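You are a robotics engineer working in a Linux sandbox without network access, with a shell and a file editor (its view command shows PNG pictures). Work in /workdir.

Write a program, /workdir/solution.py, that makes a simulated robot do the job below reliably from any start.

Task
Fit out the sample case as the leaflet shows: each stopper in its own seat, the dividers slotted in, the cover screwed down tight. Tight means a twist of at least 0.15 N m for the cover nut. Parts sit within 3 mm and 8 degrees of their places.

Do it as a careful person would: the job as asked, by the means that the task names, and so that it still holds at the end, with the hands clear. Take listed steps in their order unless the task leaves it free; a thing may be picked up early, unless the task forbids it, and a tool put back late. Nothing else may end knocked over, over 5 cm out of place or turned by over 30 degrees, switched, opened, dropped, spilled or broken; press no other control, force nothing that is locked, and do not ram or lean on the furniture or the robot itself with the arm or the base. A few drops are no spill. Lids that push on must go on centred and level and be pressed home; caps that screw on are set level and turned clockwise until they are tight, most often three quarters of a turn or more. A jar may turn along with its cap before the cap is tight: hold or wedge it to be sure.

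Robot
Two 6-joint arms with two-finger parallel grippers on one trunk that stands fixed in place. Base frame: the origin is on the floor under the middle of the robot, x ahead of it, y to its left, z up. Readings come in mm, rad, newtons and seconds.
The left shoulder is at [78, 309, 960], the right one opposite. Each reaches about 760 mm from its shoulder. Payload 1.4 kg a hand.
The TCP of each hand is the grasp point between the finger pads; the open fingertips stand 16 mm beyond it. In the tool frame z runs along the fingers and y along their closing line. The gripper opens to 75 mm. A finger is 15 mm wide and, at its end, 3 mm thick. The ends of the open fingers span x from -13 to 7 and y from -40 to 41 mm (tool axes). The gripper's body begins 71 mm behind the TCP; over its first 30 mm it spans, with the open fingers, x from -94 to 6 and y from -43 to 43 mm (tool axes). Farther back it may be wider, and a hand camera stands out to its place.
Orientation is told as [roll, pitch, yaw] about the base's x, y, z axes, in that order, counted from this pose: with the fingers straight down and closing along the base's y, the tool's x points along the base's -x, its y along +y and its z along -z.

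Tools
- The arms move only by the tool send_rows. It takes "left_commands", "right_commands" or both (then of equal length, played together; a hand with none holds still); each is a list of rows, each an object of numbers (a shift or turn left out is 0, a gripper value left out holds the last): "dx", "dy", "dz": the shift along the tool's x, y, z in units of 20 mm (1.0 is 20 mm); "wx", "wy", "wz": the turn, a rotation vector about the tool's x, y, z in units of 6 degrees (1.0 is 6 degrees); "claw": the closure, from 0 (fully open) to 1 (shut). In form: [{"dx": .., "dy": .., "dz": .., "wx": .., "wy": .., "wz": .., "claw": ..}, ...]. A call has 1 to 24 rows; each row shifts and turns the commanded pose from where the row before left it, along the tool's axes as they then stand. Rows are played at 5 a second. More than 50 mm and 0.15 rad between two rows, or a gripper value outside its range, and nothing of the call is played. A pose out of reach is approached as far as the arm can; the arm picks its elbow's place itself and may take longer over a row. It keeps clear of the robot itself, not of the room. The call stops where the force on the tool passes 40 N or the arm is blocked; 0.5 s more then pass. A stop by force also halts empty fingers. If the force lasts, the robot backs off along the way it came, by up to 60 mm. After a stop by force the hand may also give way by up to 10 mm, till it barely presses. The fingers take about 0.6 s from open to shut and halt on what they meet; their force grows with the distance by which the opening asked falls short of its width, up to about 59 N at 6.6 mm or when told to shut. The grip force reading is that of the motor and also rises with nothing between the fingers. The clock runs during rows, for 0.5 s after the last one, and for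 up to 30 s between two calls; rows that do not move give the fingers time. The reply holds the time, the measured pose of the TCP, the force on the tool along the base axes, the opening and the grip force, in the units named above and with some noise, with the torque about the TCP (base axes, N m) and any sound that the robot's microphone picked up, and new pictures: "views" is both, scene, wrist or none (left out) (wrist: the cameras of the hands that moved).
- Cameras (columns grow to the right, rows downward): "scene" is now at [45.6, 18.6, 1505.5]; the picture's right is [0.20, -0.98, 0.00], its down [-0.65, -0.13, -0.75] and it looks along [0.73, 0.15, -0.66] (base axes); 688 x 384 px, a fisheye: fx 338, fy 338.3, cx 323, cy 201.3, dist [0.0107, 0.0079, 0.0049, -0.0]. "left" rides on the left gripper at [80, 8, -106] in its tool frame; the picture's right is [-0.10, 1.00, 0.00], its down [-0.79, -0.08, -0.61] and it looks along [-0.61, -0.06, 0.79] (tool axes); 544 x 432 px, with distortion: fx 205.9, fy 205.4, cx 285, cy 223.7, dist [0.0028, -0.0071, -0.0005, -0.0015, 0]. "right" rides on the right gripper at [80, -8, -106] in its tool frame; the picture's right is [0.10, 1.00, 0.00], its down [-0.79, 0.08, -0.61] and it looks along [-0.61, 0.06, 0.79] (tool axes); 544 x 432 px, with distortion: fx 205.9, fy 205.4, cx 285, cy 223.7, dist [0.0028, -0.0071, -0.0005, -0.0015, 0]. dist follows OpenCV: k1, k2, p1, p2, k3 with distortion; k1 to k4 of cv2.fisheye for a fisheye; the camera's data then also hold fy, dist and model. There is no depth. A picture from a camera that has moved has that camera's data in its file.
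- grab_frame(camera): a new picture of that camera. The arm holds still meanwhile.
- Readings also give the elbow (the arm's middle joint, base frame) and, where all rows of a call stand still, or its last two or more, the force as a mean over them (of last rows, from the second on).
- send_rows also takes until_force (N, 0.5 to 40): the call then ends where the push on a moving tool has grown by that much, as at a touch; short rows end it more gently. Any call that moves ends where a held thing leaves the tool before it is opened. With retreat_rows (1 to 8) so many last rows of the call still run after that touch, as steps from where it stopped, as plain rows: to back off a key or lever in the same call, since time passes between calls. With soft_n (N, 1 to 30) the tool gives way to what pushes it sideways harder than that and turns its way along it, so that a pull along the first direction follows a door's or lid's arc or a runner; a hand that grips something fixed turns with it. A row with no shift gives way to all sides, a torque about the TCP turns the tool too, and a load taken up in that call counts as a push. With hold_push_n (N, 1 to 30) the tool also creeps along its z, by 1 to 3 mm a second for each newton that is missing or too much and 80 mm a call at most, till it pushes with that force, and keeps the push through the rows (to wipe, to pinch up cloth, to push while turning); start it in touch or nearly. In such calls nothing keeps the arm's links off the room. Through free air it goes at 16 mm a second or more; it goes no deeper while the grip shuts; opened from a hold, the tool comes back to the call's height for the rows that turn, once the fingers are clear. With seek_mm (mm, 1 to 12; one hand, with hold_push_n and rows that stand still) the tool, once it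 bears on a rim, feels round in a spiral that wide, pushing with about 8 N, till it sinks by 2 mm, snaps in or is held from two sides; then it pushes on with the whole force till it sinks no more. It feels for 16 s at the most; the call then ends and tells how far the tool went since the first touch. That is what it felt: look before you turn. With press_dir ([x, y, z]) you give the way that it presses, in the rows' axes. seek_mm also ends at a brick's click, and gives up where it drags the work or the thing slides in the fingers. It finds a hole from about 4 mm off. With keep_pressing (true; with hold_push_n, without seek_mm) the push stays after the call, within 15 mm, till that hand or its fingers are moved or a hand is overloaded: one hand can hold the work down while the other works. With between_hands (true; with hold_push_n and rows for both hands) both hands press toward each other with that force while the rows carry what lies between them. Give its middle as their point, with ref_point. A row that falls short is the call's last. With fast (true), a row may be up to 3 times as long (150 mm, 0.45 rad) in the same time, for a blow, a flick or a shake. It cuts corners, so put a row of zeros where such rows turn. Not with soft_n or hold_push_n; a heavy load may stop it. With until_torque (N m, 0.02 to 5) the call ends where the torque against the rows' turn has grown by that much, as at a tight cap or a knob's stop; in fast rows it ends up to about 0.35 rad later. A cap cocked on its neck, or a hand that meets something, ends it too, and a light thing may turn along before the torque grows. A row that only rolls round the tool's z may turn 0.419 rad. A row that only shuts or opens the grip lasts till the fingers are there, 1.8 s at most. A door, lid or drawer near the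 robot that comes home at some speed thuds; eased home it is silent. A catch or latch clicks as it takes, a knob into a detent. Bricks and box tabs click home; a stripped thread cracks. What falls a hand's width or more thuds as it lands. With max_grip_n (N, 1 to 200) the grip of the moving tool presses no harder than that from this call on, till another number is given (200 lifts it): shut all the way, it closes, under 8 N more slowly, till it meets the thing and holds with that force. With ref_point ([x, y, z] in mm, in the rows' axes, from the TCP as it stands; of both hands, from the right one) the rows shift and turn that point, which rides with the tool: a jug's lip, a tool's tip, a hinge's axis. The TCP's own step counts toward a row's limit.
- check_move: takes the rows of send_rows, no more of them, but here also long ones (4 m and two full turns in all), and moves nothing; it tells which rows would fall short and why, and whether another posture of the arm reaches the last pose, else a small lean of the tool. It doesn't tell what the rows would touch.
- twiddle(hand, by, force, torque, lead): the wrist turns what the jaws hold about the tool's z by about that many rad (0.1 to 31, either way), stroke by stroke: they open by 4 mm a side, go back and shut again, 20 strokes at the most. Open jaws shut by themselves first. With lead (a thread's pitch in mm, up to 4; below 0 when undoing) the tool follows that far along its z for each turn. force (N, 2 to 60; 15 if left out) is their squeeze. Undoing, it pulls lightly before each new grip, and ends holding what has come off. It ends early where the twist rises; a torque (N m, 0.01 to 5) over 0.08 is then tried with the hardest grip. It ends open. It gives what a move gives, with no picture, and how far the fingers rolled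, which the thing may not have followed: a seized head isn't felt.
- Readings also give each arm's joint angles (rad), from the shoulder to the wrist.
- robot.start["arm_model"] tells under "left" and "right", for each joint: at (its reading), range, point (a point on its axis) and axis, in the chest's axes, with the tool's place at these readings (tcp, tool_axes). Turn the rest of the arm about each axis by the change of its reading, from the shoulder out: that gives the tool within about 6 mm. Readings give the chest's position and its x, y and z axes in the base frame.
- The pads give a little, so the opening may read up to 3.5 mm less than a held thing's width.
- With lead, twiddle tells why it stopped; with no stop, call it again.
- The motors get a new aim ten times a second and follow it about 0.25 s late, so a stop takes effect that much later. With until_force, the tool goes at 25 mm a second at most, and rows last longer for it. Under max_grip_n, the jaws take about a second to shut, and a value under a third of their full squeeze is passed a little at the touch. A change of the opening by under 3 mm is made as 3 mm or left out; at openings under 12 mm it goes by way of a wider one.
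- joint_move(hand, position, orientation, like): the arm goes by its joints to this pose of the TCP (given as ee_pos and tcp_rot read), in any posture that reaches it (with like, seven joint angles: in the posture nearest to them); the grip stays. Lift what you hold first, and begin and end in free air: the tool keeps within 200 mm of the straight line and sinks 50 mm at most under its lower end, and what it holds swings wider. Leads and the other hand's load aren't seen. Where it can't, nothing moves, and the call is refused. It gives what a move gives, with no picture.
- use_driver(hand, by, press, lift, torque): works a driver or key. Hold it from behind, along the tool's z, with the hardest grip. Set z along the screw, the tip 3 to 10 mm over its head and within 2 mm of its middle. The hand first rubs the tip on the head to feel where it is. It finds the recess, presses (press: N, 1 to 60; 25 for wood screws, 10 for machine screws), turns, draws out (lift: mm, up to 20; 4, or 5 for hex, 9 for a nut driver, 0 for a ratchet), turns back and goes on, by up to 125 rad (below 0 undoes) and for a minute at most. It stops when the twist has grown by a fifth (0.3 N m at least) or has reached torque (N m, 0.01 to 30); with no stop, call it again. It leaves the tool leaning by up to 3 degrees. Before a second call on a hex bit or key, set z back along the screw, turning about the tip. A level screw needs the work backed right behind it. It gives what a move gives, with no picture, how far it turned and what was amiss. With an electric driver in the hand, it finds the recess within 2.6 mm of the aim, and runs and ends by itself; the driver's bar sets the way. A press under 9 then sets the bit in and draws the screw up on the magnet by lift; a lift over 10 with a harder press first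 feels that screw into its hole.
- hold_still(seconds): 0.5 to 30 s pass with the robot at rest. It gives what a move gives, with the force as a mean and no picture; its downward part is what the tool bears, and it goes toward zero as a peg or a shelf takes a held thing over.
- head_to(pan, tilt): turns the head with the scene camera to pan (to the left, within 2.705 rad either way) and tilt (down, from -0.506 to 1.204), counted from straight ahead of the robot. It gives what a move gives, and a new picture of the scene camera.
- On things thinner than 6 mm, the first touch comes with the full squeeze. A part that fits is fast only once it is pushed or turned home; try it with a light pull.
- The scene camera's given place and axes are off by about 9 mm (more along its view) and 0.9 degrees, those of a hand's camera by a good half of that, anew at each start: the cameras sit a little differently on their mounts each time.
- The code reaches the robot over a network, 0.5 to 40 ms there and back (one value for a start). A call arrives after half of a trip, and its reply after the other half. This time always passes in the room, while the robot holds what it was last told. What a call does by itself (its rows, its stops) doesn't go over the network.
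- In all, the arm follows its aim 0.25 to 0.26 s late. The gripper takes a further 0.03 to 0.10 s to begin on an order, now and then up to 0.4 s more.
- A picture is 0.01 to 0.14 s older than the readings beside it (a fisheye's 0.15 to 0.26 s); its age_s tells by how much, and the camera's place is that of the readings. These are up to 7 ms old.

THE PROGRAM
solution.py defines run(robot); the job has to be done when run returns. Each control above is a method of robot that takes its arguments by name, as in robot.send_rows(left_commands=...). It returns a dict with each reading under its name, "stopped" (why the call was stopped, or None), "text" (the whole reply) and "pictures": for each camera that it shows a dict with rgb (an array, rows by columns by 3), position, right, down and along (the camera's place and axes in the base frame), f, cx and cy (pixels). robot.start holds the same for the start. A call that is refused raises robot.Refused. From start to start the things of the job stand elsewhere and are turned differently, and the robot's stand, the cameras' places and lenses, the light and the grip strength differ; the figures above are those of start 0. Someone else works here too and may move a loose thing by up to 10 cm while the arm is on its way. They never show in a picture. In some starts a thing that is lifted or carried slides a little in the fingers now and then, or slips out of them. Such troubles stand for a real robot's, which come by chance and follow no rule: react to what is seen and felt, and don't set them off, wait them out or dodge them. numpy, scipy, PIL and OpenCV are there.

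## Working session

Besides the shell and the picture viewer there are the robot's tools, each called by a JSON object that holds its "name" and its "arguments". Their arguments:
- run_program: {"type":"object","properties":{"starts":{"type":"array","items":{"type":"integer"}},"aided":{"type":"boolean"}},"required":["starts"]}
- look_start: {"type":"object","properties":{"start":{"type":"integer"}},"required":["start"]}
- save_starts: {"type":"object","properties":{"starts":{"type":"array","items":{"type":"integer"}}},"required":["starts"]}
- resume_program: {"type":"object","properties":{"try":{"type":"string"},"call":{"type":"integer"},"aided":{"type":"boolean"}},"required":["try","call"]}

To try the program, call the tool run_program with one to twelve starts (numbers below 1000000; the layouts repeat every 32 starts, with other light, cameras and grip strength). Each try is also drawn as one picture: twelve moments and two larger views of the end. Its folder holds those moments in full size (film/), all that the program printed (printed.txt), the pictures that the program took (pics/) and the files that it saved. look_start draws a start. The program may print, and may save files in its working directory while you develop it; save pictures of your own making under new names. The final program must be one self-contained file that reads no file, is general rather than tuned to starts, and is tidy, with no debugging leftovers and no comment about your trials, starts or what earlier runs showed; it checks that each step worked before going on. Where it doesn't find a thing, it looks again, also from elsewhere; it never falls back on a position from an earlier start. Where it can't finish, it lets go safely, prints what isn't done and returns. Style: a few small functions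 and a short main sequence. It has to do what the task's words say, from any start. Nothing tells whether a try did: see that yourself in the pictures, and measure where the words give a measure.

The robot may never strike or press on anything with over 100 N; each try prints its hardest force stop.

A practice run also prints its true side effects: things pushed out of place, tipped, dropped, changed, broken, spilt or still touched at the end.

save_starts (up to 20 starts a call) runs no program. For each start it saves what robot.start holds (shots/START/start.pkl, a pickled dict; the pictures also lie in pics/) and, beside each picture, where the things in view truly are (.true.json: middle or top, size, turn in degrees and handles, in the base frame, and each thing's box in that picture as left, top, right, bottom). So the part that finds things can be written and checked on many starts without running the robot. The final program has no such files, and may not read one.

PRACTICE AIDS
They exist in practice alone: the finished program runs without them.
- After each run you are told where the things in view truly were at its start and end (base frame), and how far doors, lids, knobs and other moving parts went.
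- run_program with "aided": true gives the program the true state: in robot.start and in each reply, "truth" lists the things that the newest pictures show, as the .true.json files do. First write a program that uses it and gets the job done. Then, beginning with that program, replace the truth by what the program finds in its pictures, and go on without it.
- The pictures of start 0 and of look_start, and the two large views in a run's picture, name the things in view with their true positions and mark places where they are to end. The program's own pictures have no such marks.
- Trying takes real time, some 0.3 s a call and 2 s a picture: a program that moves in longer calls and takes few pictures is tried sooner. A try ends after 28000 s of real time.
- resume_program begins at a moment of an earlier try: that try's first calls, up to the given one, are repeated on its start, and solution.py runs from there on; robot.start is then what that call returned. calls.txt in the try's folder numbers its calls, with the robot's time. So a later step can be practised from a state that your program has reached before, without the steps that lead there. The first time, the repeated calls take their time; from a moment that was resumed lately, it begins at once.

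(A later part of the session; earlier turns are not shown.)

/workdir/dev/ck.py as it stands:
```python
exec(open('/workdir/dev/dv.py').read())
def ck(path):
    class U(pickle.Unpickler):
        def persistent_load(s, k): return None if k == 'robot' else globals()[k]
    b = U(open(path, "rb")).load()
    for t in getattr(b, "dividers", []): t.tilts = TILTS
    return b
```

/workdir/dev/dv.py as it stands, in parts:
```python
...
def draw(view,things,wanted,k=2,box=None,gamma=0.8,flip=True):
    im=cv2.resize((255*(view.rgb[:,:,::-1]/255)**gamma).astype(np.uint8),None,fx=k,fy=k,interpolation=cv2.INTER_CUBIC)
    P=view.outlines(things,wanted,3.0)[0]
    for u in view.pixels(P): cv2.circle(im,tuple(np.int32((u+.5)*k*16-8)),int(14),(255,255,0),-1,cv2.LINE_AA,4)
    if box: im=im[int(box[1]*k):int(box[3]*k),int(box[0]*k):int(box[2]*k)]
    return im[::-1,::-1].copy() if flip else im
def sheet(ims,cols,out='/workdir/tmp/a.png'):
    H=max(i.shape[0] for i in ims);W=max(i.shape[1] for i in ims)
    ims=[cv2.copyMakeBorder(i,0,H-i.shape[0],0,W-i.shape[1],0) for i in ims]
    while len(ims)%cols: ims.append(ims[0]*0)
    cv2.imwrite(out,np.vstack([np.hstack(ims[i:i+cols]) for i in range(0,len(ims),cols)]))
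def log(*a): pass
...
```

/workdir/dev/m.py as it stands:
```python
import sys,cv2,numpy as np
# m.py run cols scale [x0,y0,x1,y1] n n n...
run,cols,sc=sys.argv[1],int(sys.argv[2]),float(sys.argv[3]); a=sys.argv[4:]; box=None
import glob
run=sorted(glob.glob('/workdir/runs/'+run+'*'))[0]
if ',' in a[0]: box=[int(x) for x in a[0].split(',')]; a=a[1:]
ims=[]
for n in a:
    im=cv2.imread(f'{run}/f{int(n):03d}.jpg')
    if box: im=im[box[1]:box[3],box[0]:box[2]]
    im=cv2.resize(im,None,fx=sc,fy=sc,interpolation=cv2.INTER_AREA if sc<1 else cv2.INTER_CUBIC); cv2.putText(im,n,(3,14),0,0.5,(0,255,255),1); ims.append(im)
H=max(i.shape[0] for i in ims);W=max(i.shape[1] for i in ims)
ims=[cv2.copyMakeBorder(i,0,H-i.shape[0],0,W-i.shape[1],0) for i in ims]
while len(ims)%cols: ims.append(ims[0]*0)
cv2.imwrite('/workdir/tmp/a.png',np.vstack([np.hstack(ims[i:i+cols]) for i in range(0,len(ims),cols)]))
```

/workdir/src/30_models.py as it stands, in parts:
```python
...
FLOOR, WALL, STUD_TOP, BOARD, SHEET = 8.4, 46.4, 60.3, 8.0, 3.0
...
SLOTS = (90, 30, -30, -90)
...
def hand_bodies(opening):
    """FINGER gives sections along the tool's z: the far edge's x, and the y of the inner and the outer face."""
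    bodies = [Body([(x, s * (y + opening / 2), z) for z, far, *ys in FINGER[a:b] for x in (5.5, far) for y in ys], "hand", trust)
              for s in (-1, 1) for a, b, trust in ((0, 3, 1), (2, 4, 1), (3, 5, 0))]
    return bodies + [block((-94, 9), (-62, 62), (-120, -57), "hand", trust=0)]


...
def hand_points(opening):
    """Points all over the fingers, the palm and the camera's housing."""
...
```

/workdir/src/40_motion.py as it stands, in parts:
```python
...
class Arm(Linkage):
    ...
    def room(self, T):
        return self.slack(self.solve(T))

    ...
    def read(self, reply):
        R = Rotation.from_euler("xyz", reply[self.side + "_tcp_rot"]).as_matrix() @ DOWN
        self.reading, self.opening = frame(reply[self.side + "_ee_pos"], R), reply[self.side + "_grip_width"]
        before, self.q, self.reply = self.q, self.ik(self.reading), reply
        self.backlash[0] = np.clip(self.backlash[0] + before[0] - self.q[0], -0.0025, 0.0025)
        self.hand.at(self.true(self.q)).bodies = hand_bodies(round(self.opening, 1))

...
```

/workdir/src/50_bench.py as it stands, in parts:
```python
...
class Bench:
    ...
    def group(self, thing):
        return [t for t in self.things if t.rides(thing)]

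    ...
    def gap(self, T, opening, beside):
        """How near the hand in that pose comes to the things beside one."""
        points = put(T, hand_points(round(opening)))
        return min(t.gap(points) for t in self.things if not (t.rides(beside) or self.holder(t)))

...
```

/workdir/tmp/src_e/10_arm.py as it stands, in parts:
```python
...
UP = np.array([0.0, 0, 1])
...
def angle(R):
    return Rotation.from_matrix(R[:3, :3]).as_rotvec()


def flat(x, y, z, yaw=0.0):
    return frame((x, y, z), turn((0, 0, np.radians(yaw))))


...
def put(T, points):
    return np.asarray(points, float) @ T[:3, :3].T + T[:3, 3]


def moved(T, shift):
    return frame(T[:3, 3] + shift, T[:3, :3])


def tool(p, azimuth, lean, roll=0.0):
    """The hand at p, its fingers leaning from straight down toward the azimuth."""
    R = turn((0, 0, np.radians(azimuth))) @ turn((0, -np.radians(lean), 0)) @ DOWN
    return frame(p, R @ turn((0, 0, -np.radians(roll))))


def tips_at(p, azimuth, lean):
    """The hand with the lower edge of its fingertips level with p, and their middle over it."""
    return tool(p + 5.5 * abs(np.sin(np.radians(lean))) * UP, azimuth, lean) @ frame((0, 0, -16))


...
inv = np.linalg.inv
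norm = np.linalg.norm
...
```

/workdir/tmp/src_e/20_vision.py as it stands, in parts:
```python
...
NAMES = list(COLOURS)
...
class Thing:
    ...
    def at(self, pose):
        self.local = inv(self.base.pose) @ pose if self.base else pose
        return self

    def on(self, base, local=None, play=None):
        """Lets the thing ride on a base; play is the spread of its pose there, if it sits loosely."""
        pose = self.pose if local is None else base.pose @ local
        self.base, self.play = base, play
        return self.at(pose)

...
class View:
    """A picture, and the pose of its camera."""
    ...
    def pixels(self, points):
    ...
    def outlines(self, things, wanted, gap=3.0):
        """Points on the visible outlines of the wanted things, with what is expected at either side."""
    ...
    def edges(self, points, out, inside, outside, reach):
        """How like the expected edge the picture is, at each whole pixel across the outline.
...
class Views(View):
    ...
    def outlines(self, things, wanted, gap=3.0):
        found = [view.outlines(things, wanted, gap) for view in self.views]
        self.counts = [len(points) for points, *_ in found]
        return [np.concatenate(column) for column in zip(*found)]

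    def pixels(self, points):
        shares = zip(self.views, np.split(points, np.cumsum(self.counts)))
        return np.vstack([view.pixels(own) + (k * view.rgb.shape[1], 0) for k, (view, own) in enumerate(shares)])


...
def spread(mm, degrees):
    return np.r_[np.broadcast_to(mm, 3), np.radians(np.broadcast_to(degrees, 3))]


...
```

{"name": "run_program", "arguments": {"starts": [19,21,22,23], "aided": true}}

```text
start 19: the program ran to its end; ended at 1441 s after 1012 calls; force stops 0; side effects: none; picture: runs/047_start19/film.png
truly, at the start (base frame, mm): sample case middle [577.0, 6.0, 770.0], turned -89.0 degrees; long wine cork middle [445.0, -394.0, 760.0], turned -88.0 degrees; natural wine cork middle [440.0, -242.0, 760.0], turned -88.0 degrees; fat sparkling cork middle [447.0, -445.0, 763.0], turned -88.0 degrees; dark granule cork middle [442.0, -292.0, 759.0], turned -88.0 degrees; short wine cork middle [444.0, -343.0, 759.0], turned -88.0 degrees; plastic-top stopper middle [515.0, -341.0, 764.0], turned -88.0 degrees; wood-top stopper middle [519.0, -443.0, 765.0], turned -88.0 degrees; jar bung middle [512.0, -239.0, 760.0], turned -88.0 degrees; metal-top stopper middle [514.0, -290.0, 764.0], turned -88.0 degrees; tapered flask cork middle [517.0, -392.0, 764.0], turned -88.0 degrees; long divider middle [755.0, -12.0, 766.0], turned -93.0 degrees; short divider middle [649.0, -337.0, 766.0], turned -103.0 degrees; short divider middle [684.0, -345.0, 766.0], turned -103.0 degrees; short divider middle [720.0, -353.0, 766.0], turned -103.0 degrees; short divider middle [755.0, -361.0, 766.0], turned -103.0 degrees
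truly, at the end (base frame, mm): sample case middle [438.0, -4.0, 770.0], turned -89.0 degrees; long wine cork middle [445.0, -394.0, 761.0], turned -88.0 degrees; natural wine cork middle [440.0, -242.0, 760.0], turned -88.0 degrees; fat sparkling cork middle [447.0, -445.0, 763.0], turned -88.0 degrees; dark granule cork middle [442.0, -292.0, 760.0], turned -88.0 degrees; short wine cork middle [443.0, -343.0, 759.0], turned -88.0 degrees; plastic-top stopper middle [515.0, -341.0, 764.0], turned -88.0 degrees; wood-top stopper middle [519.0, -443.0, 765.0], turned -88.0 degrees; jar bung middle [512.0, -239.0, 760.0], turned -88.0 degrees; metal-top stopper middle [514.0, -290.0, 764.0], turned -88.0 degrees; tapered flask cork middle [517.0, -392.0, 764.0], turned -88.0 degrees; long divider middle [755.0, -12.0, 766.0], turned -93.0 degrees; short divider middle [649.0, -337.0, 766.0], turned -103.0 degrees; short divider middle [684.0, -345.0, 766.0], turned -103.0 degrees; short divider middle [720.0, -353.0, 766.0], turned -103.0 degrees; short divider middle [755.0, -361.0, 766.0], turned -103.0 degrees
Trouble: the cover nut isn't where it was.
Trouble: dropped on purpose.
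The cover has fallen out of the fingers.
Trouble: dropped on purpose.
The cover has fallen out of the fingers.
Trouble: the left arm was stopped: stopped in row 5 (left hand): the held thing left the tool; the commanded pose is now the measured one.
The cover has fallen out of the fingers.
Trouble: dropped on purpose.
The cover nut has fallen out of the fingers.
Trouble: dropped on purpose.
The cover nut has fallen out of the fingers.
Trouble: the cover nut has slid in the fingers.
Trouble: dropped on purpose.
The cover nut has fallen out of the fingers.
Trouble: dropped on purpose.
The cover nut has fallen out of the fingers.

start 21: the program ran to its end; ended at 1254 s after 997 calls; force stops 0; side effects: none; picture: runs/047_start21/film.png
truly, at the start (base frame, mm): sample case middle [597.0, 3.0, 770.0], turned -88.0 degrees; long wine cork middle [454.0, -367.0, 760.0], turned -93.0 degrees; natural wine cork middle [462.0, -215.0, 760.0], turned -93.0 degrees; fat sparkling cork middle [451.0, -418.0, 763.0], turned -93.0 degrees; dark granule cork middle [459.0, -266.0, 759.0], turned -93.0 degrees; short wine cork middle [456.0, -316.0, 759.0], turned -93.0 degrees; plastic-top stopper middle [528.0, -321.0, 764.0], turned -93.0 degrees; wood-top stopper middle [522.0, -422.0, 765.0], turned -93.0 degrees; jar bung middle [534.0, -219.0, 760.0], turned -93.0 degrees; metal-top stopper middle [531.0, -270.0, 764.0], turned -93.0 degrees; tapered flask cork middle [525.0, -372.0, 764.0], turned -93.0 degrees; long divider middle [732.0, -20.0, 766.0], turned -96.0 degrees; short divider middle [619.0, -274.0, 766.0], turned -82.0 degrees; short divider middle [655.0, -269.0, 766.0], turned -82.0 degrees; short divider middle [691.0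, -264.0, 766.0], turned -82.0 degrees; short divider middle [726.0, -259.0, 766.0], turned -82.0 degrees
truly, at the end (base frame, mm): sample case middle [439.0, 2.0, 770.0], turned -89.0 degrees; long wine cork middle [454.0, -367.0, 760.0], turned -93.0 degrees; natural wine cork middle [462.0, -215.0, 760.0], turned -93.0 degrees; fat sparkling cork middle [451.0, -418.0, 763.0], turned -93.0 degrees; dark granule cork middle [459.0, -266.0, 759.0], turned -93.0 degrees; short wine cork middle [456.0, -316.0, 759.0], turned -93.0 degrees; plastic-top stopper middle [528.0, -321.0, 764.0], turned -93.0 degrees; wood-top stopper middle [522.0, -422.0, 765.0], turned -93.0 degrees; jar bung middle [534.0, -219.0, 760.0], turned -93.0 degrees; metal-top stopper middle [531.0, -270.0, 764.0], turned -93.0 degrees; tapered flask cork middle [525.0, -372.0, 764.0], turned -93.0 degrees; long divider middle [732.0, -20.0, 766.0], turned -96.0 degrees; short divider middle [619.0, -274.0, 766.0], turned -82.0 degrees; short divider middle [655.0, -269.0, 766.0], turned -82.0 degrees; short divider middle [691.0, -264.0, 766.0], turned -82.0 degrees; short divider middle [726.0, -259.0, 766.0], turned -82.0 degrees
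Trouble: the cover nut isn't where it was.
Trouble: dropped on purpose.
The cover has fallen out of the fingers.
Trouble: dropped on purpose.
The cover has fallen out of the fingers.
Trouble: the cover doesn't go into its place.
Trouble: the left arm can't reach [543. 222. 855.].

start 22: the program ran to its end; ended at 988 s after 891 calls; force stops 0; side effects: none; picture: runs/047_start22/film.png
truly, at the start (base frame, mm): sample case middle [583.0, -5.0, 770.0], turned -97.0 degrees; long wine cork middle [454.0, -376.0, 760.0], turned -100.0 degrees; natural wine cork middle [479.0, -225.0, 760.0], turned -100.0 degrees; fat sparkling cork middle [445.0, -426.0, 763.0], turned -100.0 degrees; dark granule cork middle [471.0, -275.0, 759.0], turned -100.0 degrees; short wine cork middle [462.0, -326.0, 759.0], turned -100.0 degrees; plastic-top stopper middle [533.0, -338.0, 764.0], turned -100.0 degrees; wood-top stopper middle [516.0, -438.0, 765.0], turned -100.0 degrees; jar bung middle [550.0, -237.0, 760.0], turned -100.0 degrees; metal-top stopper middle [542.0, -287.0, 764.0], turned -100.0 degrees; tapered flask cork middle [525.0, -388.0, 764.0], turned -100.0 degrees; long divider middle [750.0, -28.0, 766.0], turned -100.0 degrees; short divider middle [641.0, -278.0, 766.0], turned -105.0 degrees; short divider middle [676.0, -287.0, 766.0], turned -105.0 degrees; short divider middle [710.0, -297.0, 766.0], turned -105.0 degrees; short divider middle [745.0, -306.0, 766.0], turned -105.0 degrees
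truly, at the end (base frame, mm): sample case middle [465.0, -1.0, 770.0], turned -97.0 degrees; long wine cork middle [454.0, -376.0, 760.0], turned -100.0 degrees; natural wine cork middle [479.0, -225.0, 760.0], turned -100.0 degrees; fat sparkling cork middle [445.0, -426.0, 763.0], turned -100.0 degrees; dark granule cork middle [471.0, -275.0, 759.0], turned -100.0 degrees; short wine cork middle [462.0, -326.0, 759.0], turned -100.0 degrees; plastic-top stopper middle [533.0, -338.0, 764.0], turned -100.0 degrees; wood-top stopper middle [516.0, -438.0, 765.0], turned -100.0 degrees; jar bung middle [550.0, -237.0, 760.0], turned -100.0 degrees; metal-top stopper middle [542.0, -287.0, 764.0], turned -100.0 degrees; tapered flask cork middle [525.0, -388.0, 764.0], turned -100.0 degrees; long divider middle [750.0, -28.0, 766.0], turned -100.0 degrees; short divider middle [641.0, -278.0, 766.0], turned -105.0 degrees; short divider middle [676.0, -287.0, 766.0], turned -105.0 degrees; short divider middle [710.0, -297.0, 766.0], turned -105.0 degrees; short divider middle [745.0, -306.0, 766.0], turned -105.0 degrees
Trouble: dropped on purpose.
The cover has fallen out of the fingers.
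Trouble: dropped on purpose.
The cover has fallen out of the fingers.
Trouble: the left arm was stopped: stopped in row 6 (left hand): the held thing left the tool; the commanded pose is now the measured one.
The cover has fallen out of the fingers.
Trouble: dropped on purpose.
The cover nut has fallen out of the fingers.
Trouble: the left arm can't reach [564. 160. 832.].
Trouble: the left arm can't reach [300. 480. 950.].
Trouble: the left arm can't reach [300. 480. 950.].
Trouble: the left arm can't reach [300. 480. 950.].
Trouble: the left arm can't reach [300. 480. 950.].
Trouble: the left arm can't reach [300. 480. 950.].
Trouble: the left arm can't reach [300. 480. 950.].
Trouble: the left arm can't reach [476. 487. 794.].
Trouble: the left arm can't reach [300. 480. 950.].
Trouble: the left arm can't reach [300. 480. 950.].
Trouble: the left arm can't reach [300. 480. 950.].
Trouble: the left arm can't reach [300. 480. 950.].
Trouble: the left arm can't reach [300. 480. 950.].
Trouble: the left arm can't reach [300. 480. 950.].
Trouble: the left arm can't reach [300. 480. 950.].
Trouble: the left arm can't reach [300. 480. 950.].
Trouble: the left arm can't reach [300. 480. 950.].
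Trouble: the left arm can't reach [300. 480. 950.].
Trouble: the left arm can't reach [300. 480. 950.].
Trouble: the left arm can't reach [300. 480. 950.].
Trouble: the left arm can't reach [300. 480. 950.].
Trouble: the left arm can't reach [300. 480. 950.].
Trouble: the left arm can't reach [300. 480. 950.].
Trouble: the left arm can't reach [300. 480. 950.].
Trouble: the left arm can't reach [300. 480. 950.].
Trouble: the left arm can't reach [300. 480. 950.].
Trouble: the left arm can't reach [300. 480. 950.].
Trouble: the left arm can't reach [300. 480. 950.].
Trouble: the left arm can't reach [300. 480. 950.].
Trouble: the left arm can't reach [300. 480. 950.].
Trouble: the left arm can't reach [300. 480. 950.].

start 23: the program ran to its end; ended at 3305 s after 2708 calls; force stops 0; side effects: none; picture: runs/047_start23/film.png
truly, at the start (base frame, mm): sample case middle [567.0, 3.0, 770.0], turned -92.0 degrees; long wine cork middle [509.0, -399.0, 760.0], turned -70.0 degrees; natural wine cork middle [456.0, -256.0, 760.0], turned -70.0 degrees; fat sparkling cork middle [527.0, -447.0, 763.0], turned -70.0 degrees; dark granule cork middle [474.0, -303.0, 759.0], turned -70.0 degrees; short wine cork middle [491.0, -351.0, 759.0], turned -70.0 degrees; plastic-top stopper middle [559.0, -327.0, 764.0], turned -70.0 degrees; wood-top stopper middle [594.0, -422.0, 765.0], turned -70.0 degrees; jar bung middle [524.0, -231.0, 760.0], turned -70.0 degrees; metal-top stopper middle [541.0, -279.0, 764.0], turned -70.0 degrees; tapered flask cork middle [577.0, -374.0, 764.0], turned -70.0 degrees; long divider middle [726.0, -68.0, 766.0], turned -81.0 degrees; short divider middle [699.0, -364.0, 766.0], turned -54.0 degrees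; short divider middle [728.0, -343.0, 766.0], turned -54.0 degrees; short divider middle [757.0, -322.0, 766.0], turned -54.0 degrees; short divider middle [786.0, -300.0, 766.0], turned -54.0 degrees
truly, at the end (base frame, mm): sample case middle [425.0, 6.0, 770.0], turned -87.0 degrees; long wine cork middle [509.0, -399.0, 760.0], turned -70.0 degrees; natural wine cork middle [456.0, -256.0, 760.0], turned -70.0 degrees; fat sparkling cork middle [527.0, -447.0, 763.0], turned -70.0 degrees; dark granule cork middle [474.0, -303.0, 759.0], turned -70.0 degrees; short wine cork middle [491.0, -351.0, 759.0], turned -70.0 degrees; plastic-top stopper middle [559.0, -327.0, 764.0], turned -70.0 degrees; wood-top stopper middle [594.0, -422.0, 765.0], turned -70.0 degrees; jar bung middle [524.0, -231.0, 760.0], turned -70.0 degrees; metal-top stopper middle [541.0, -279.0, 764.0], turned -70.0 degrees; tapered flask cork middle [577.0, -374.0, 764.0], turned -70.0 degrees; long divider middle [726.0, -68.0, 766.0], turned -81.0 degrees; short divider middle [699.0, -364.0, 766.0], turned -54.0 degrees; short divider middle [728.0, -343.0, 766.0], turned -54.0 degrees; short divider middle [757.0, -322.0, 766.0], turned -54.0 degrees; short divider middle [786.0, -300.0, 766.0], turned -54.0 degrees
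Trouble: dropped on purpose.
The cover has fallen out of the fingers.
Trouble: dropped on purpose.
The cover has fallen out of the fingers.
Trouble: the cover doesn't go into its place.
Trouble: the cover doesn't go into its place.
Trouble: the cover doesn't go into its place.
Trouble: the cover doesn't go into its place.
```

```bash
cd /workdir; grep ' .' tmp/fake.txt; wc -l tmp/fake.txt; for s in 21 23 19 22; do echo "== $s"; sed -n '/STEP put_cover/,$p' runs/047_start$s/log.txt | grep "STEP\|TROUBLE\|DROP\|entered\|seated\|cover on\|gripped\|FOUND\|true\|again case" | cut -c1-75 | sed 's/ entered /e/' | tr -s ' ' | uniq | tr '\n' '|' | cut -c1-2600; echo; done
```

```text
25 FAIL the long divider slotted in: the long divider stays out of reach @['put_divider', 'unrack', 'draw_long_rack']
96 tmp/fake.txt
== 21
STEP put_cover cover 304.70 call 201 real 332| gripped 15.70 [ 2.65 1.01 -0.27]|DROP cover [520.05 126.26 817.66]|TROUBLE dropped on purpose 328.90| again case [434.07 2.24 740. ] 0.58| FOUND [521. 128. 803.] 16.95 128.58| FOUND [424. 272. 746.] 1.22 89.99| gripped 15.70 [-0.29 0.93 -0.39]|DROP cover [639.86 281.32 765.25]|TROUBLE dropped on purpose 407.20| again case [434.07 2.38 740. ] 0.54| FOUND [639. 281. 754.] 0.55 179.30| gripped 15.70 [ 3.98 -0.36 -0.72]|e1.39|e1.05|e1.02|e0.98|e0.69|e-4.25| seated [-2.88 -3.54 8.45]|e0.71|e1.00|e-4.96| seated [-2.8 0.59 8.6 ]|TROUBLE the cover doesn't go into its place 981.50| again case [435.8 -6.8 740. ] 0.77| FOUND [644. 290. 754.] 0.58 1.45| gripped 15.70 [-1.15 0.15 -1.04]|e-9.13| seated [-0.57 1.19 0.8 ]| cover on 0.89 [-1.73 0.91 46.64] [432.88 -3.06 740. ] 0.22|STEP start_nut cover nut 1090.40 call 874 real 1362| gripped 24.10 [-0.76 -0.23 -0. ]|DROP cover nut [540.15 222.78 815.2 ]|TROUBLE the left arm can't reach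 [543. 222. 855.] 1113.60| again case [432.12 -1.96 740. ] 0.16| FOUND [508. 235. 746.] 177.92 89.98| gripped 23.80 [ 0.54 -1.4 -0.87]| FOUND [410. 208. 746.] 1.39 89.99| gripped 24.40 [ 0.73 -0.36 -0.01]|e-2.63| seated [-0.01 -0.93 1.87]|

== 23
STEP put_cover cover 254.50 call 167 real 288| gripped 15.90 [-0.81 -0.05 -0.5 ]|DROP cover [430.78 7.02 824.03]|TROUBLE dropped on purpose 281.00| again case [434.88 -2.13 740. ] 1.01| FOUND [430. 8. 814.] 0.45 92.03| gripped 15.90 [-0.02 -0.21 -0.05]|DROP cover [450.78 64.3 804.81]|TROUBLE dropped on purpose 363.50| again case [435.11 -0.4 740. ] 1.19| FOUND [450. 63. 808.] 3.21 107.04| gripped 15.90 [ 0.61 -0.16 0.51]| again case [435.22 -0.33 740. ] 1.09| FOUND [580. 298. 753.] 0.05 -3.99| gripped 15.90 [-1.41 -0.41 -0.55]|e-5.53| seated [-0.4 -0.84 8.44]|e-5.33| seated [-1.29 -0.29 8.11]|e-5.36| seated [-1.36 1.62 8.12]|e-5.48| seated [-3.12 0.12 8.16]|e-2.27| seated [-4.25 -1.18 11.61]|e-2.00| seated [-6.92 -5.23 11.8 ]|e-1.83| seated [-2.23 -0.17 11.73]|e0.93|e-3.90| seated [-4.97 -1.99 10.86]|TROUBLE the cover doesn't go into its place 1263.50| again case [435.92 -8.31 740. ] 1.79| FOUND [579. 312. 753.] 0.27 179.08| gripped 15.90 [-0.32 0.4 0.59]|e1.37|e0.95|e1.01|e0.98|e1.28|e0.93|e1.56|e1.16|e0.84|TROUBLE the cover doesn't go into its place 1830.30| again case [435.82 -8.31 740. ] 1.87| FOUND [580. 307. 753.] 0.36 -1.39| gripped 15.90 [0.29 0.18 0.34]|e2.02|e1.45|e1.19|e1.32|e1.04|e1.68|e1.19|e1.41|e1.74|TROUBLE the cover doesn't go into its place 2379.00| again case [435.99 -10.56 740. ] 1.85| FOUND [580. 306. 753.] 0.25 178.11| gripped 15.90 [-0.02 0.02 1.03]|e1.15|e1.60|e1.21|e1.35|e1.66|e1.78|e1.18|e0.92|e-5.16| seated [-1.59 1.1 8.66]|TROUBLE the cover doesn't go into its place 3099.40| again case [437.71 -20.33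 740. ] 1.87| FOUND [579. 308. 753.] 0.21 178.38| FOUND [493. 441. 746.] 2.97 89.98| gripped 15.90 [-0.16 0.64 1.09]|e-10.36| seated [ 1.71 -0.02 0.72]| cover on 0.75 [-0.29 -0.77 45.57] [432.06 -8.11 740. ] 0.41|

== 19
STEP put_cover cover 288.60 call 193 real 322| gripped 15.80 [-0.11 0.51 -0.23]|DROP cover [536.01 173.02 812.88]|TROUBLE dropped on purpose 313.20| again case [432.52 -1.66 740. ] 0.94| FOUND [555. 208. 779.] 19.57 136.55| gripped 15.80 [ 0.36 -1.15 -0.08]|DROP cover [616.21 286.52 782.01]|TROUBLE dropped on purpose 366.90| again case [432.51 -1.76 740. ] 1.02| FOUND [616. 287. 754.] 0.39 176.77| gripped 15.80 [ 2.1 -0.49 -0.52]|TROUBLE the left arm was stopped: stopped in row 5 (left hand): the held th| again case [432.53 -1.66 740. ] 0.97| FOUND [605. 287. 753.] 0.33 176.36| gripped 15.80 [ 1.34 -0.53 -0.69]|e0.83|e0.45|e-7.96| seated [0.93 2.2 0.97]| cover on 0.90 [-0.91 -0.62 47.05] [432.48 -1.11 740. ] 0.94|STEP start_nut cover nut 704.80 call 457 real 802| gripped 24.10 [ 1.81 -0.41 0.15]|DROP cover nut [500.64 178.84 815.66]|TROUBLE dropped on purpose 735.70| again case [431.72 -1.31 740. ] 1.40| FOUND [528. 240. 746.] 178.55 90.01| gripped 24.10 [ 1.56 -1.15 -2.45]| FOUND [407. 211. 746.] 1.48 90.00| gripped 24.50 [ 1.29 -0.36 0.5 ]|e-5.51| seated [-1.55 0.49 -0.47]|STEP start_nut cover nut 908.80 call 623 real 1016| gripped 24.80 [-0.31 -0.14 -0.49]|DROP cover nut [504.59 397.08 757.67]|TROUBLE dropped on purpose 931.10| again case [431.18 -1.5 740. ] 1.10| FOUND [503. 396. 746.] 1.24 89.99| gripped 24.80 [ 1.55 0.12 -0.4 ]|TROUBLE the cover nut has slid in the fingers 982.80| again case [431.33 -1.68 740. ] 1.33| FOUND [426. 235. 746.] 2.08 90.02| gripped 24.10 [1.15 0.59 1.03]|e-4.54| seated [-0.25 -0.43 0.35]|STEP start_nut cover nut 1063.50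 call 746 real 1190| gripped 24.50 [ 0.33 -0.11 0.25]|DROP cover nut [ 505.42 -174.7 809.92]|TROUBLE dropped on purpose 1093.50| again case [430.65 -1.42 740. ] 0.93| FOUND [ 505. -182. 746.] 177.03 89.96| gripped 24.10 [ 0.13 1.15 -1.13]| FOUND [ 430. -535. 746.] 178.48 89.99| gripped 24.10 [ 0.63 0.66 -0.77]| FOUND [ 406. -545. 746.] 0.57 90.00| gripped 24.50 [-0.33 0.29 -0.39]|e-2.05| seated [ 0.57 -0.93 -1.63]|STEP start_nut cover nut 1295.60 call 907 real 1433| gripped 24.50 [ 0.58 -0.49 0.76]|DROP cover nut [ 543.09 -224.8 769.27]|TROUBLE dropped on purpose 1319.00| again case [430.97 -1.69 740. ] 1.11| FOUND [ 548. -224. 753.] 95.67 -119.36| gripped 24.80 [0.24 0.18 0.46]| FOUND [ 422. -549. 746.] 3.76 89.97| gripped 24.50 [-0.41 -0.33 -0.36]|e-4.06| seated [ 0.35 -0.42 -0.41]|

== 22
STEP put_cover cover 265.40 call 170 real 302| gripped 15.80 [-0.96 2.37 -0.85]|DROP cover [549.84 179.39 813.55]|TROUBLE dropped on purpose 288.70| again case [434.86 -4.81 740. ] 0.76| FOUND [563. 197. 779.] 19.62 134.90| gripped 16.00 [-0.68 1.58 -1.6 ]|DROP cover [628.34 296.18 744.58]|TROUBLE dropped on purpose 343.80| again case [434.98 -5. 740. ] 0.84| FOUND [628. 295. 753.] 0.29 162.72| gripped 15.80 [-0.37 -0.53 -1.51]|TROUBLE the left arm was stopped: stopped in row 6 (left hand): the held th| again case [434.86 -4.72 740. ] 0.84| FOUND [623. 293. 753.] 0.25 161.57| gripped 15.80 [1.78 0.05 0.36]|e1.08|e1.12|e0.79|e0.92|e1.11|e1.10|e-3.49| seated [0.93 1.45 7.84]|e1.10|e-8.53| seated [ 0.93 -1.49 1.23]| cover on 0.84 [-0.17 -0.46 47.11] [433.8 -0.56 740. ] 1.30|STEP start_nut cover nut 750.20 call 566 real 948| gripped 24.60 [-0.02 0. -0.25]|DROP cover nut [441.18 415.83 755.36]|TROUBLE dropped on purpose 779.20| again case [433.6 0.07 740. ] 1.33| FOUND [439. 416. 746.] 1.35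 90.01| gripped 24.00 [1.35 0.06 0.07]|e-2.44| seated [3.74 2.92 2.2 ]|e-3.10| seated [-0.89 0.9 -1.76]|TROUBLE the left arm can't reach [564. 160. 832.] 862.20|TROUBLE the left arm can't reach [300. 480. 950.] 867.20|TROUBLE the left arm can't reach [300. 480. 950.] 871.70|TROUBLE the left arm can't reach [300. 480. 950.] 876.40|TROUBLE the left arm can't reach [300. 480. 950.] 880.80|TROUBLE the left arm can't reach [300. 480. 950.] 885.30|TROUBLE the left arm can't reach [300. 480. 950.] 889.70|STEP start_nut cover nut 889.70 call 710 real 1117|TROUBLE the left arm can't reach [476. 487. 794.] 891.90|TROUBLE the left arm can't reach [300. 480. 950.] 896.50|TROUBLE the left arm can't reach [300. 480. 950.] 901.10|TROUBLE the left arm can't reach [300. 480. 950.] 905.80|TROUBLE the left arm can't reach [300. 480. 950.] 910.20|TROUBLE the left arm can't reach [300. 480. 950.] 914.60|TROUBLE the left arm can't reach [300. 480. 950.] 919.10|TROUBLE the left arm can't reach [300. 480. 950.] 923.50|STEP start_nut cover nut 923.50 call 771 real 1152|TROUBLE the left arm can't reach [300. 480. 950.] 924.40|TROUBLE the left arm can't reach [300. 480. 950.] 928.90|TROUBLE the left arm can't reach [300. 480. 950.] 933.30|TROUBLE the left arm can't reach [300. 480. 950.] 937.70|TROUBLE the left arm can't reach [300. 480. 950.] 942.10|TROUBLE the left arm can't reach [300. 480. 950.] 946.60|TROUBLE the left arm can't reach [300. 480. 950.] 951.00|TROUBLE the left arm can't reach [300. 480. 950.] 955.40|STEP start_nut cover nut 955.40 call 831 real 1186|TROUBLE the left arm can't reach
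```

```bash
cd /workdir && grep -A4 "TROUBLE the cover doesn" runs/047_start2[13]/log.txt | grep SAVED; cat > tmp/t7.py <<'EOF'
exec(open('/workdir/dev/ck.py').read())
import re
ims=[]
for s in (21,23):
    L=open(f'/workdir/runs/047_start{s}/log.txt').read()
    pic=ck(sorted(glob.glob(f'/workdir/runs/047_start{s}/pk*.ck'))[-1]).pk[0][0]
    for n in re.findall(r"TROUBLE the cover doesn.*?SAVED tr(\d+)",L,re.S)[:3]:
        b=ck(f'/workdir/runs/047_start{s}/tr{n}.ck'); a=b.left
        d=dict(pic); d['rgb']=cv2.imread(f'/workdir/runs/047_start{s}/f%03d.jpg'%(int(n)-1))[::-1,::-1,::-1].copy()
        v=View(d,a.pose@a.eye); T=[t for t in b.things if t is not b.cover]+[a.hand]
        ims.append(draw(v,T,b.group(b.case),1.5,(0,0,544,260),gamma=1)); print(s,n,(inv(b.case.pose@b.cover.seat)@b.cover.pose)[:3,3],np.degrees(angle(inv(b.case.pose@b.cover.seat)@b.cover.pose)))
sheet(ims,2)
EOF
python tmp/t7.py
```

```text
runs/047_start21/log.txt-SAVED tr222 call 793 t 981.50
runs/047_start23/log.txt-SAVED tr340 call 996 t 1263.50
runs/047_start23/log.txt-SAVED tr440 call 1470 t 1830.30
runs/047_start23/log.txt-SAVED tr502 call 1969 t 2379.00
runs/047_start23/log.txt-SAVED tr606 call 2583 t 3099.40
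21 222 [-2.8   0.59  8.6 ] [-0.19  0.5   0.49]
23 340 [-4.97 -1.99 10.86] [-1.34  0.27  1.96]
23 440 [ 1.71 -2.58 14.74] [-0.21 -0.3  -0.05]
23 502 [ 1.71 -2.94 15.64] [0.57 1.22 0.18]
```

View /workdir/tmp/a.png

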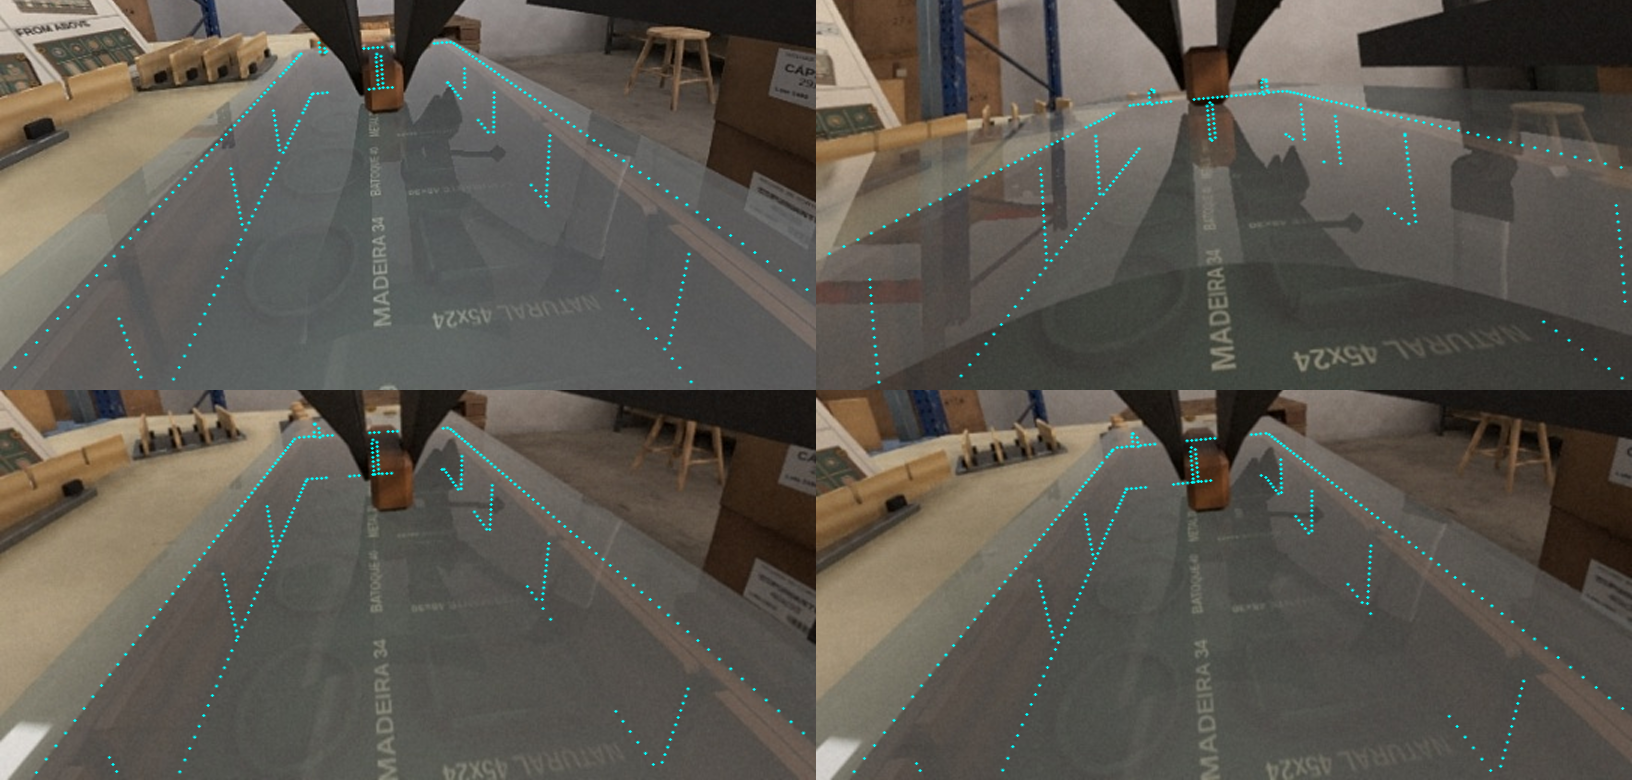

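```bash
cd /workdir && grep -B22 -A4 -m1 "TROUBLE the left arm can't reach" runs/047_start22/log.txt | grep -v "  m \|nudge" | tr -s ' ' | tr '\n' '|'; python - <<'EOF'
exec(open('/workdir/dev/ck.py').read())
import re
L=open('/workdir/runs/047_start22/log.txt').read()
ns=re.findall(r"TROUBLE the left arm can't.*?SAVED tr(\d+) call (\d+)",L,re.S)[:2]
for n,c in ns:
    b=ck(f'/workdir/runs/047_start22/tr{n}.ck'); a=b.left; print(n,c,a.q,a.pose[:3,3],a.pose[:3,2],a.offsets*1000,b.studs[0].place); 
b=ck(f'/workdir/runs/047_start22/tr{ns[0][0]}.ck'); print(b.left.reply['text'][:700])
C=open('/workdir/runs/047_start22/calls.txt').read().split('\n'); c=int(ns[0][1]); print('\n'.join(l[:200] for l in C[c-9:c-1]))
n=int(ns[0][0]); import os; os.system(f'cd /workdir; python dev/m.py 047_start22 2 0.6 {n-3} {n-2} {n-1}')
EOF
```

```text
 [284] fit case 0.80 n=150| poise 2.79 1.32 h 14.4| poise 2.19 1.13 h 1.6| poise 0.13 0.54 h 12.0| poise 0.16 0.64 h 8.2| [285] fit cover nut 0.68 n=17| [286] fit cover nut 0.56 n=17| [287] fit cover nut 0.58 n=15| [288] fit case 0.65 n=159| [289] fit case 0.82 n=159| entered -3.10| seated [-0.89 0.9 -1.76]| t100:-0.12 |TROUBLE the left arm can't reach [564. 160. 832.] 862.20| [290] trouble scene| [291] trouble left 46.60| [292] trouble right 72.80|SAVED tr292 call 662 t 862.20|292 662 [ 0.04  1.38  0.45  1.53  0.62 -2.01] [563.63 159.63 802.3 ] [-0.16 -0.81 -0.57] [ 14.14   6.62  -9.46 -24.59   4.8  -18.45] [486.18 159.98 786.4 ]
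295 670 [ 0.04  1.38  0.48  1.52  0.61 -2.01] [562.59 161.29 797.6 ] [-0.16 -0.81 -0.56] [ 14.14   6.62  -9.46 -24.59   4.8  -18.45] [486.18 159.98 786.4 ]
t: 862.2
left_ee_pos: [559.4, 166.7, 801.8]
left_tcp_rot: [0.234, -0.953, -2.053]
left_contact_force: [3.5, 1.9, 2.9]
left_mean force: [1.76, 1.35, 2.78]
left_moment: [0.03, 0.15, -0.07]
left_grip_width: 46.6
left_grasp_force: 0.0
left_joint angles: [0.04, 1.377, 0.0, 0.464, 1.524, 0.616, -2.005]
left_elbow: [339.0, 289.0, 1011.1]
right_ee_pos: [305.4, -474.8, 950.3]
right_tcp_rot: [0.026, -0.181, -0.626]
right_contact_force: [0.6, 0.1, 1.0]
right_mean force: [0.47, 0.1, 0.03]
right_moment: [-0.02, -0.04, -0.01]
right_grip_width: 72.8
right_grasp_force: 0.0
right_joint angles: [-0.634, 0.115, 0.0, 1.805, 1.04, 1.545, -0.005]
right_elbow: [101.0, -330.0, 1222.1]
left joints allow a turn about
654 850.9 s grab_frame
655 853.2 s send_rows
656 854.2 s send_rows
657 860.3 s send_rows
658 861.2 s send_rows
659 862.2 s send_rows
660 862.2 s grab_frame
661 862.3 s grab_frame
```

View /workdir/tmp/a.png

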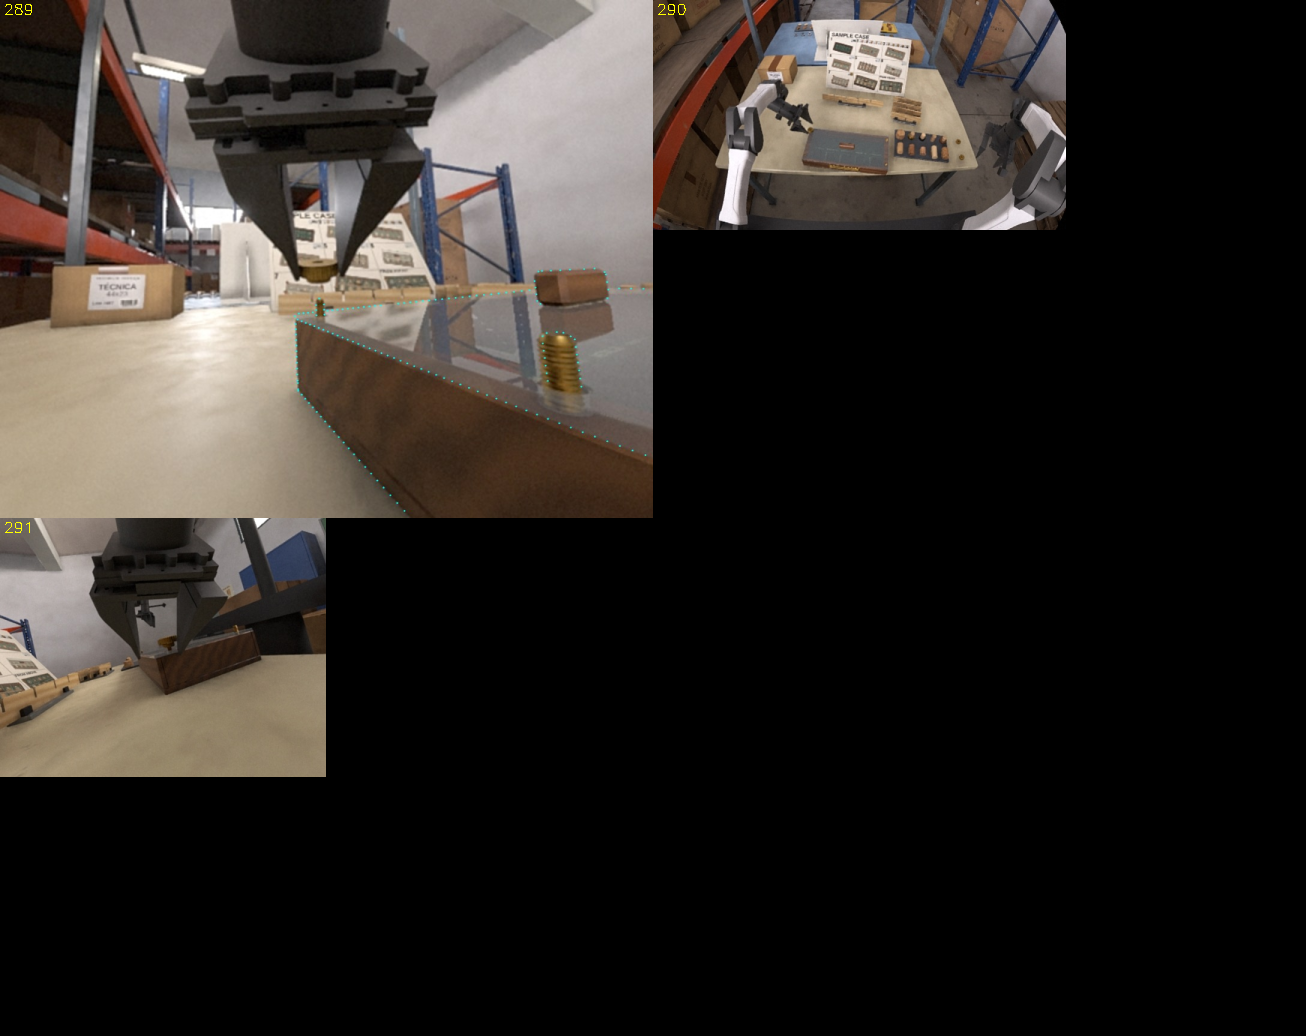

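```bash
cd /workdir && cat > tmp/t8.py <<'EOF'
exec(open('/workdir/dev/ck.py').read())
b=ck('/workdir/runs/047_start21/tr222.ck'); pic=ck(sorted(glob.glob('/workdir/runs/047_start21/pk*.ck'))[-1]).pk[0][0]
case,cover,L,R=b.case,b.cover,b.left,b.right
for t in b.stoppers: t.on(case,t.seat)
b.long_divider.on(case,flat(0,0,FLOOR))
for t,y in zip(b.short_dividers,SLOTS): t.on(case,flat(0,y,FLOOR,-90))
cover.local=inv(tips_at((0,0,7),90,25))
def cov(v,T,thing,wanted,prior):
    P,out,own,trust,i,o=v.outlines(T,wanted); uv,n,_=v.edges(P,out,i,o,0)
    pull=out*(((v.pixels(P+.1*out)-uv)*n).sum(1)/.1)[:,None]
    J=np.c_[pull,np.cross(P-(case.place+60*UP),pull)]*np.where((i==NAMES.index('glass'))&(o==0),.5,1)[:,None]
    return inv(J.T@J/4+np.diag(1/prior**2)),len(P)
res=[]
for az,lean,x,y,z in product((20,45,70,90,110),(0,12,25),(-130,-90,-50,0,40),(-240,-200,-160,-120),(85,110,135)):
    H=case.pose@tool((x,y,z),az,lean)
    if R.room(H)<.15: continue
    L.hand.at(case.pose@moved(cover.seat,28*UP)@inv(cover.local))
    pts=put(H,hand_points(75))
    if min(cover.gap(pts),case.gap(pts),cover.gap(pts+14*UP))<25: continue
    L.hand.at(case.pose@moved(cover.seat,20*UP)@inv(cover.local))
    R.hand.at(H).bodies=hand_bodies(75.); v=View(pic,H@R.eye); T=b.things+[L.hand,R.hand]
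    C1,n1=cov(v,T,case,b.group(case),spread(2,.4)); C2,n2=cov(v,T,cover,[cover],spread(3,1))
    s=[]
    for sy in (-158,158):
        A=np.array([[1,0,0,0,0,-sy],[0,1,0,0,0,0]]); s+=list(np.sqrt(np.diag(A@(C1+C2)@A.T)))
    res.append((norm(s),az,lean,x,y,z,*s[:3],n1,n2))
res=np.array(sorted(res)); print(len(res)); print(res[:8]); print(res[res[:,1]==90][:3]); print(res[res[:,1]==45][:3])
EOF
python tmp/t8.py
```

```text
Traceback (most recent call last):
  File "/workdir/tmp/t8.py", line 22, in <module>
    C1,n1=cov(v,T,case,b.group(case),spread(2,.4)); C2,n2=cov(v,T,cover,[cover],spread(3,1))
          ~~~^^^^^^^^^^^^^^^^^^^^^^^^^^^^^^^^^^^^^
  File "/workdir/tmp/t8.py", line 9, in cov
    P,out,own,trust,i,o=v.outlines(T,wanted); uv,n,_=v.edges(P,out,i,o,0)
                                                     ~~~~~~~^^^^^^^^^^^^^
  File "/workdir/src/20_vision.py", line 184, in edges
    tones = np.mean([self.sample(self.tones, line + k * along[:, None]) for k in (-1.5, 0, 1.5)], 0)
                     ~~~~~~~~~~~^^^^^^^^^^^^^^^^^^^^^^^^^^^^^^^^^^^^^^^
  File "/workdir/src/20_vision.py", line 124, in sample
    return cv2.remap(image, uv[..., 0], uv[..., 1], cv2.INTER_CUBIC, borderMode=cv2.BORDER_REPLICATE)
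           ~~~~~~~~~^^^^^^^^^^^^^^^^^^^^^^^^^^^^^^^^^^^^^^^^^^^^^^^^^^^^^^^^^^^^^^^^^^^^^^^^^^^^^^^^^
cv2.error: OpenCV(4.12.0) /io/opencv/modules/imgproc/src/imgwarp.cpp:1703: error: (-215:Assertion failed) !_map1.empty() in function 'remap'
```

```bash
cd /workdir && sed -i 's/    P,out,own,trust,i,o=v.outlines(T,wanted); uv/    P,out,own,trust,i,o=v.outlines(T,wanted)\n    if len(P)<5: return np.diag(prior**2),0\n    uv/' tmp/t8.py && python tmp/t8.py
```

```text
507
[[   1.32   20.     12.      0.   -160.    135.      0.59    0.62    0.78  142.    172.  ]
 [   1.47   45.     25.      0.   -120.    135.      0.52    0.63    1.04   98.    177.  ]
 [   1.49   20.     12.      0.   -120.    135.      0.6     0.84    0.66  104.    195.  ]
 [   1.51   20.     25.      0.   -160.    135.      0.71    0.68    0.93  101.    181.  ]
 [   1.56   45.      0.    -50.   -120.    135.      0.84    0.53    1.08  148.    155.  ]
 [   1.57   70.     25.     40.   -120.    135.      0.69    0.46    1.25   69.    192.  ]
 [   1.58   70.     25.      0.   -120.    135.      0.57    0.62    1.18   79.    189.  ]
 [   1.64   90.     25.      0.   -120.    135.      0.68    0.5     1.31   82.    186.  ]]
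[[   1.64   90.     25.      0.   -120.    135.      0.68    0.5     1.31   82.    186.  ]
 [   1.67   90.      0.    -90.   -120.    135.      0.64    0.6     1.29  139.    137.  ]
 [   1.7    90.     12.      0.   -120.    135.      0.79    0.5     1.34   64.    165.  ]]
[[   1.47   45.     25.      0.   -120.    135.      0.52    0.63    1.04   98.    177.  ]
 [   1.56   45.      0.    -50.   -120.    135.      0.84    0.53    1.08  148.    155.  ]
 [   1.76   45.     12.    -50.   -120.    135.      0.96    0.62    1.17  112.    169.  ]]
```

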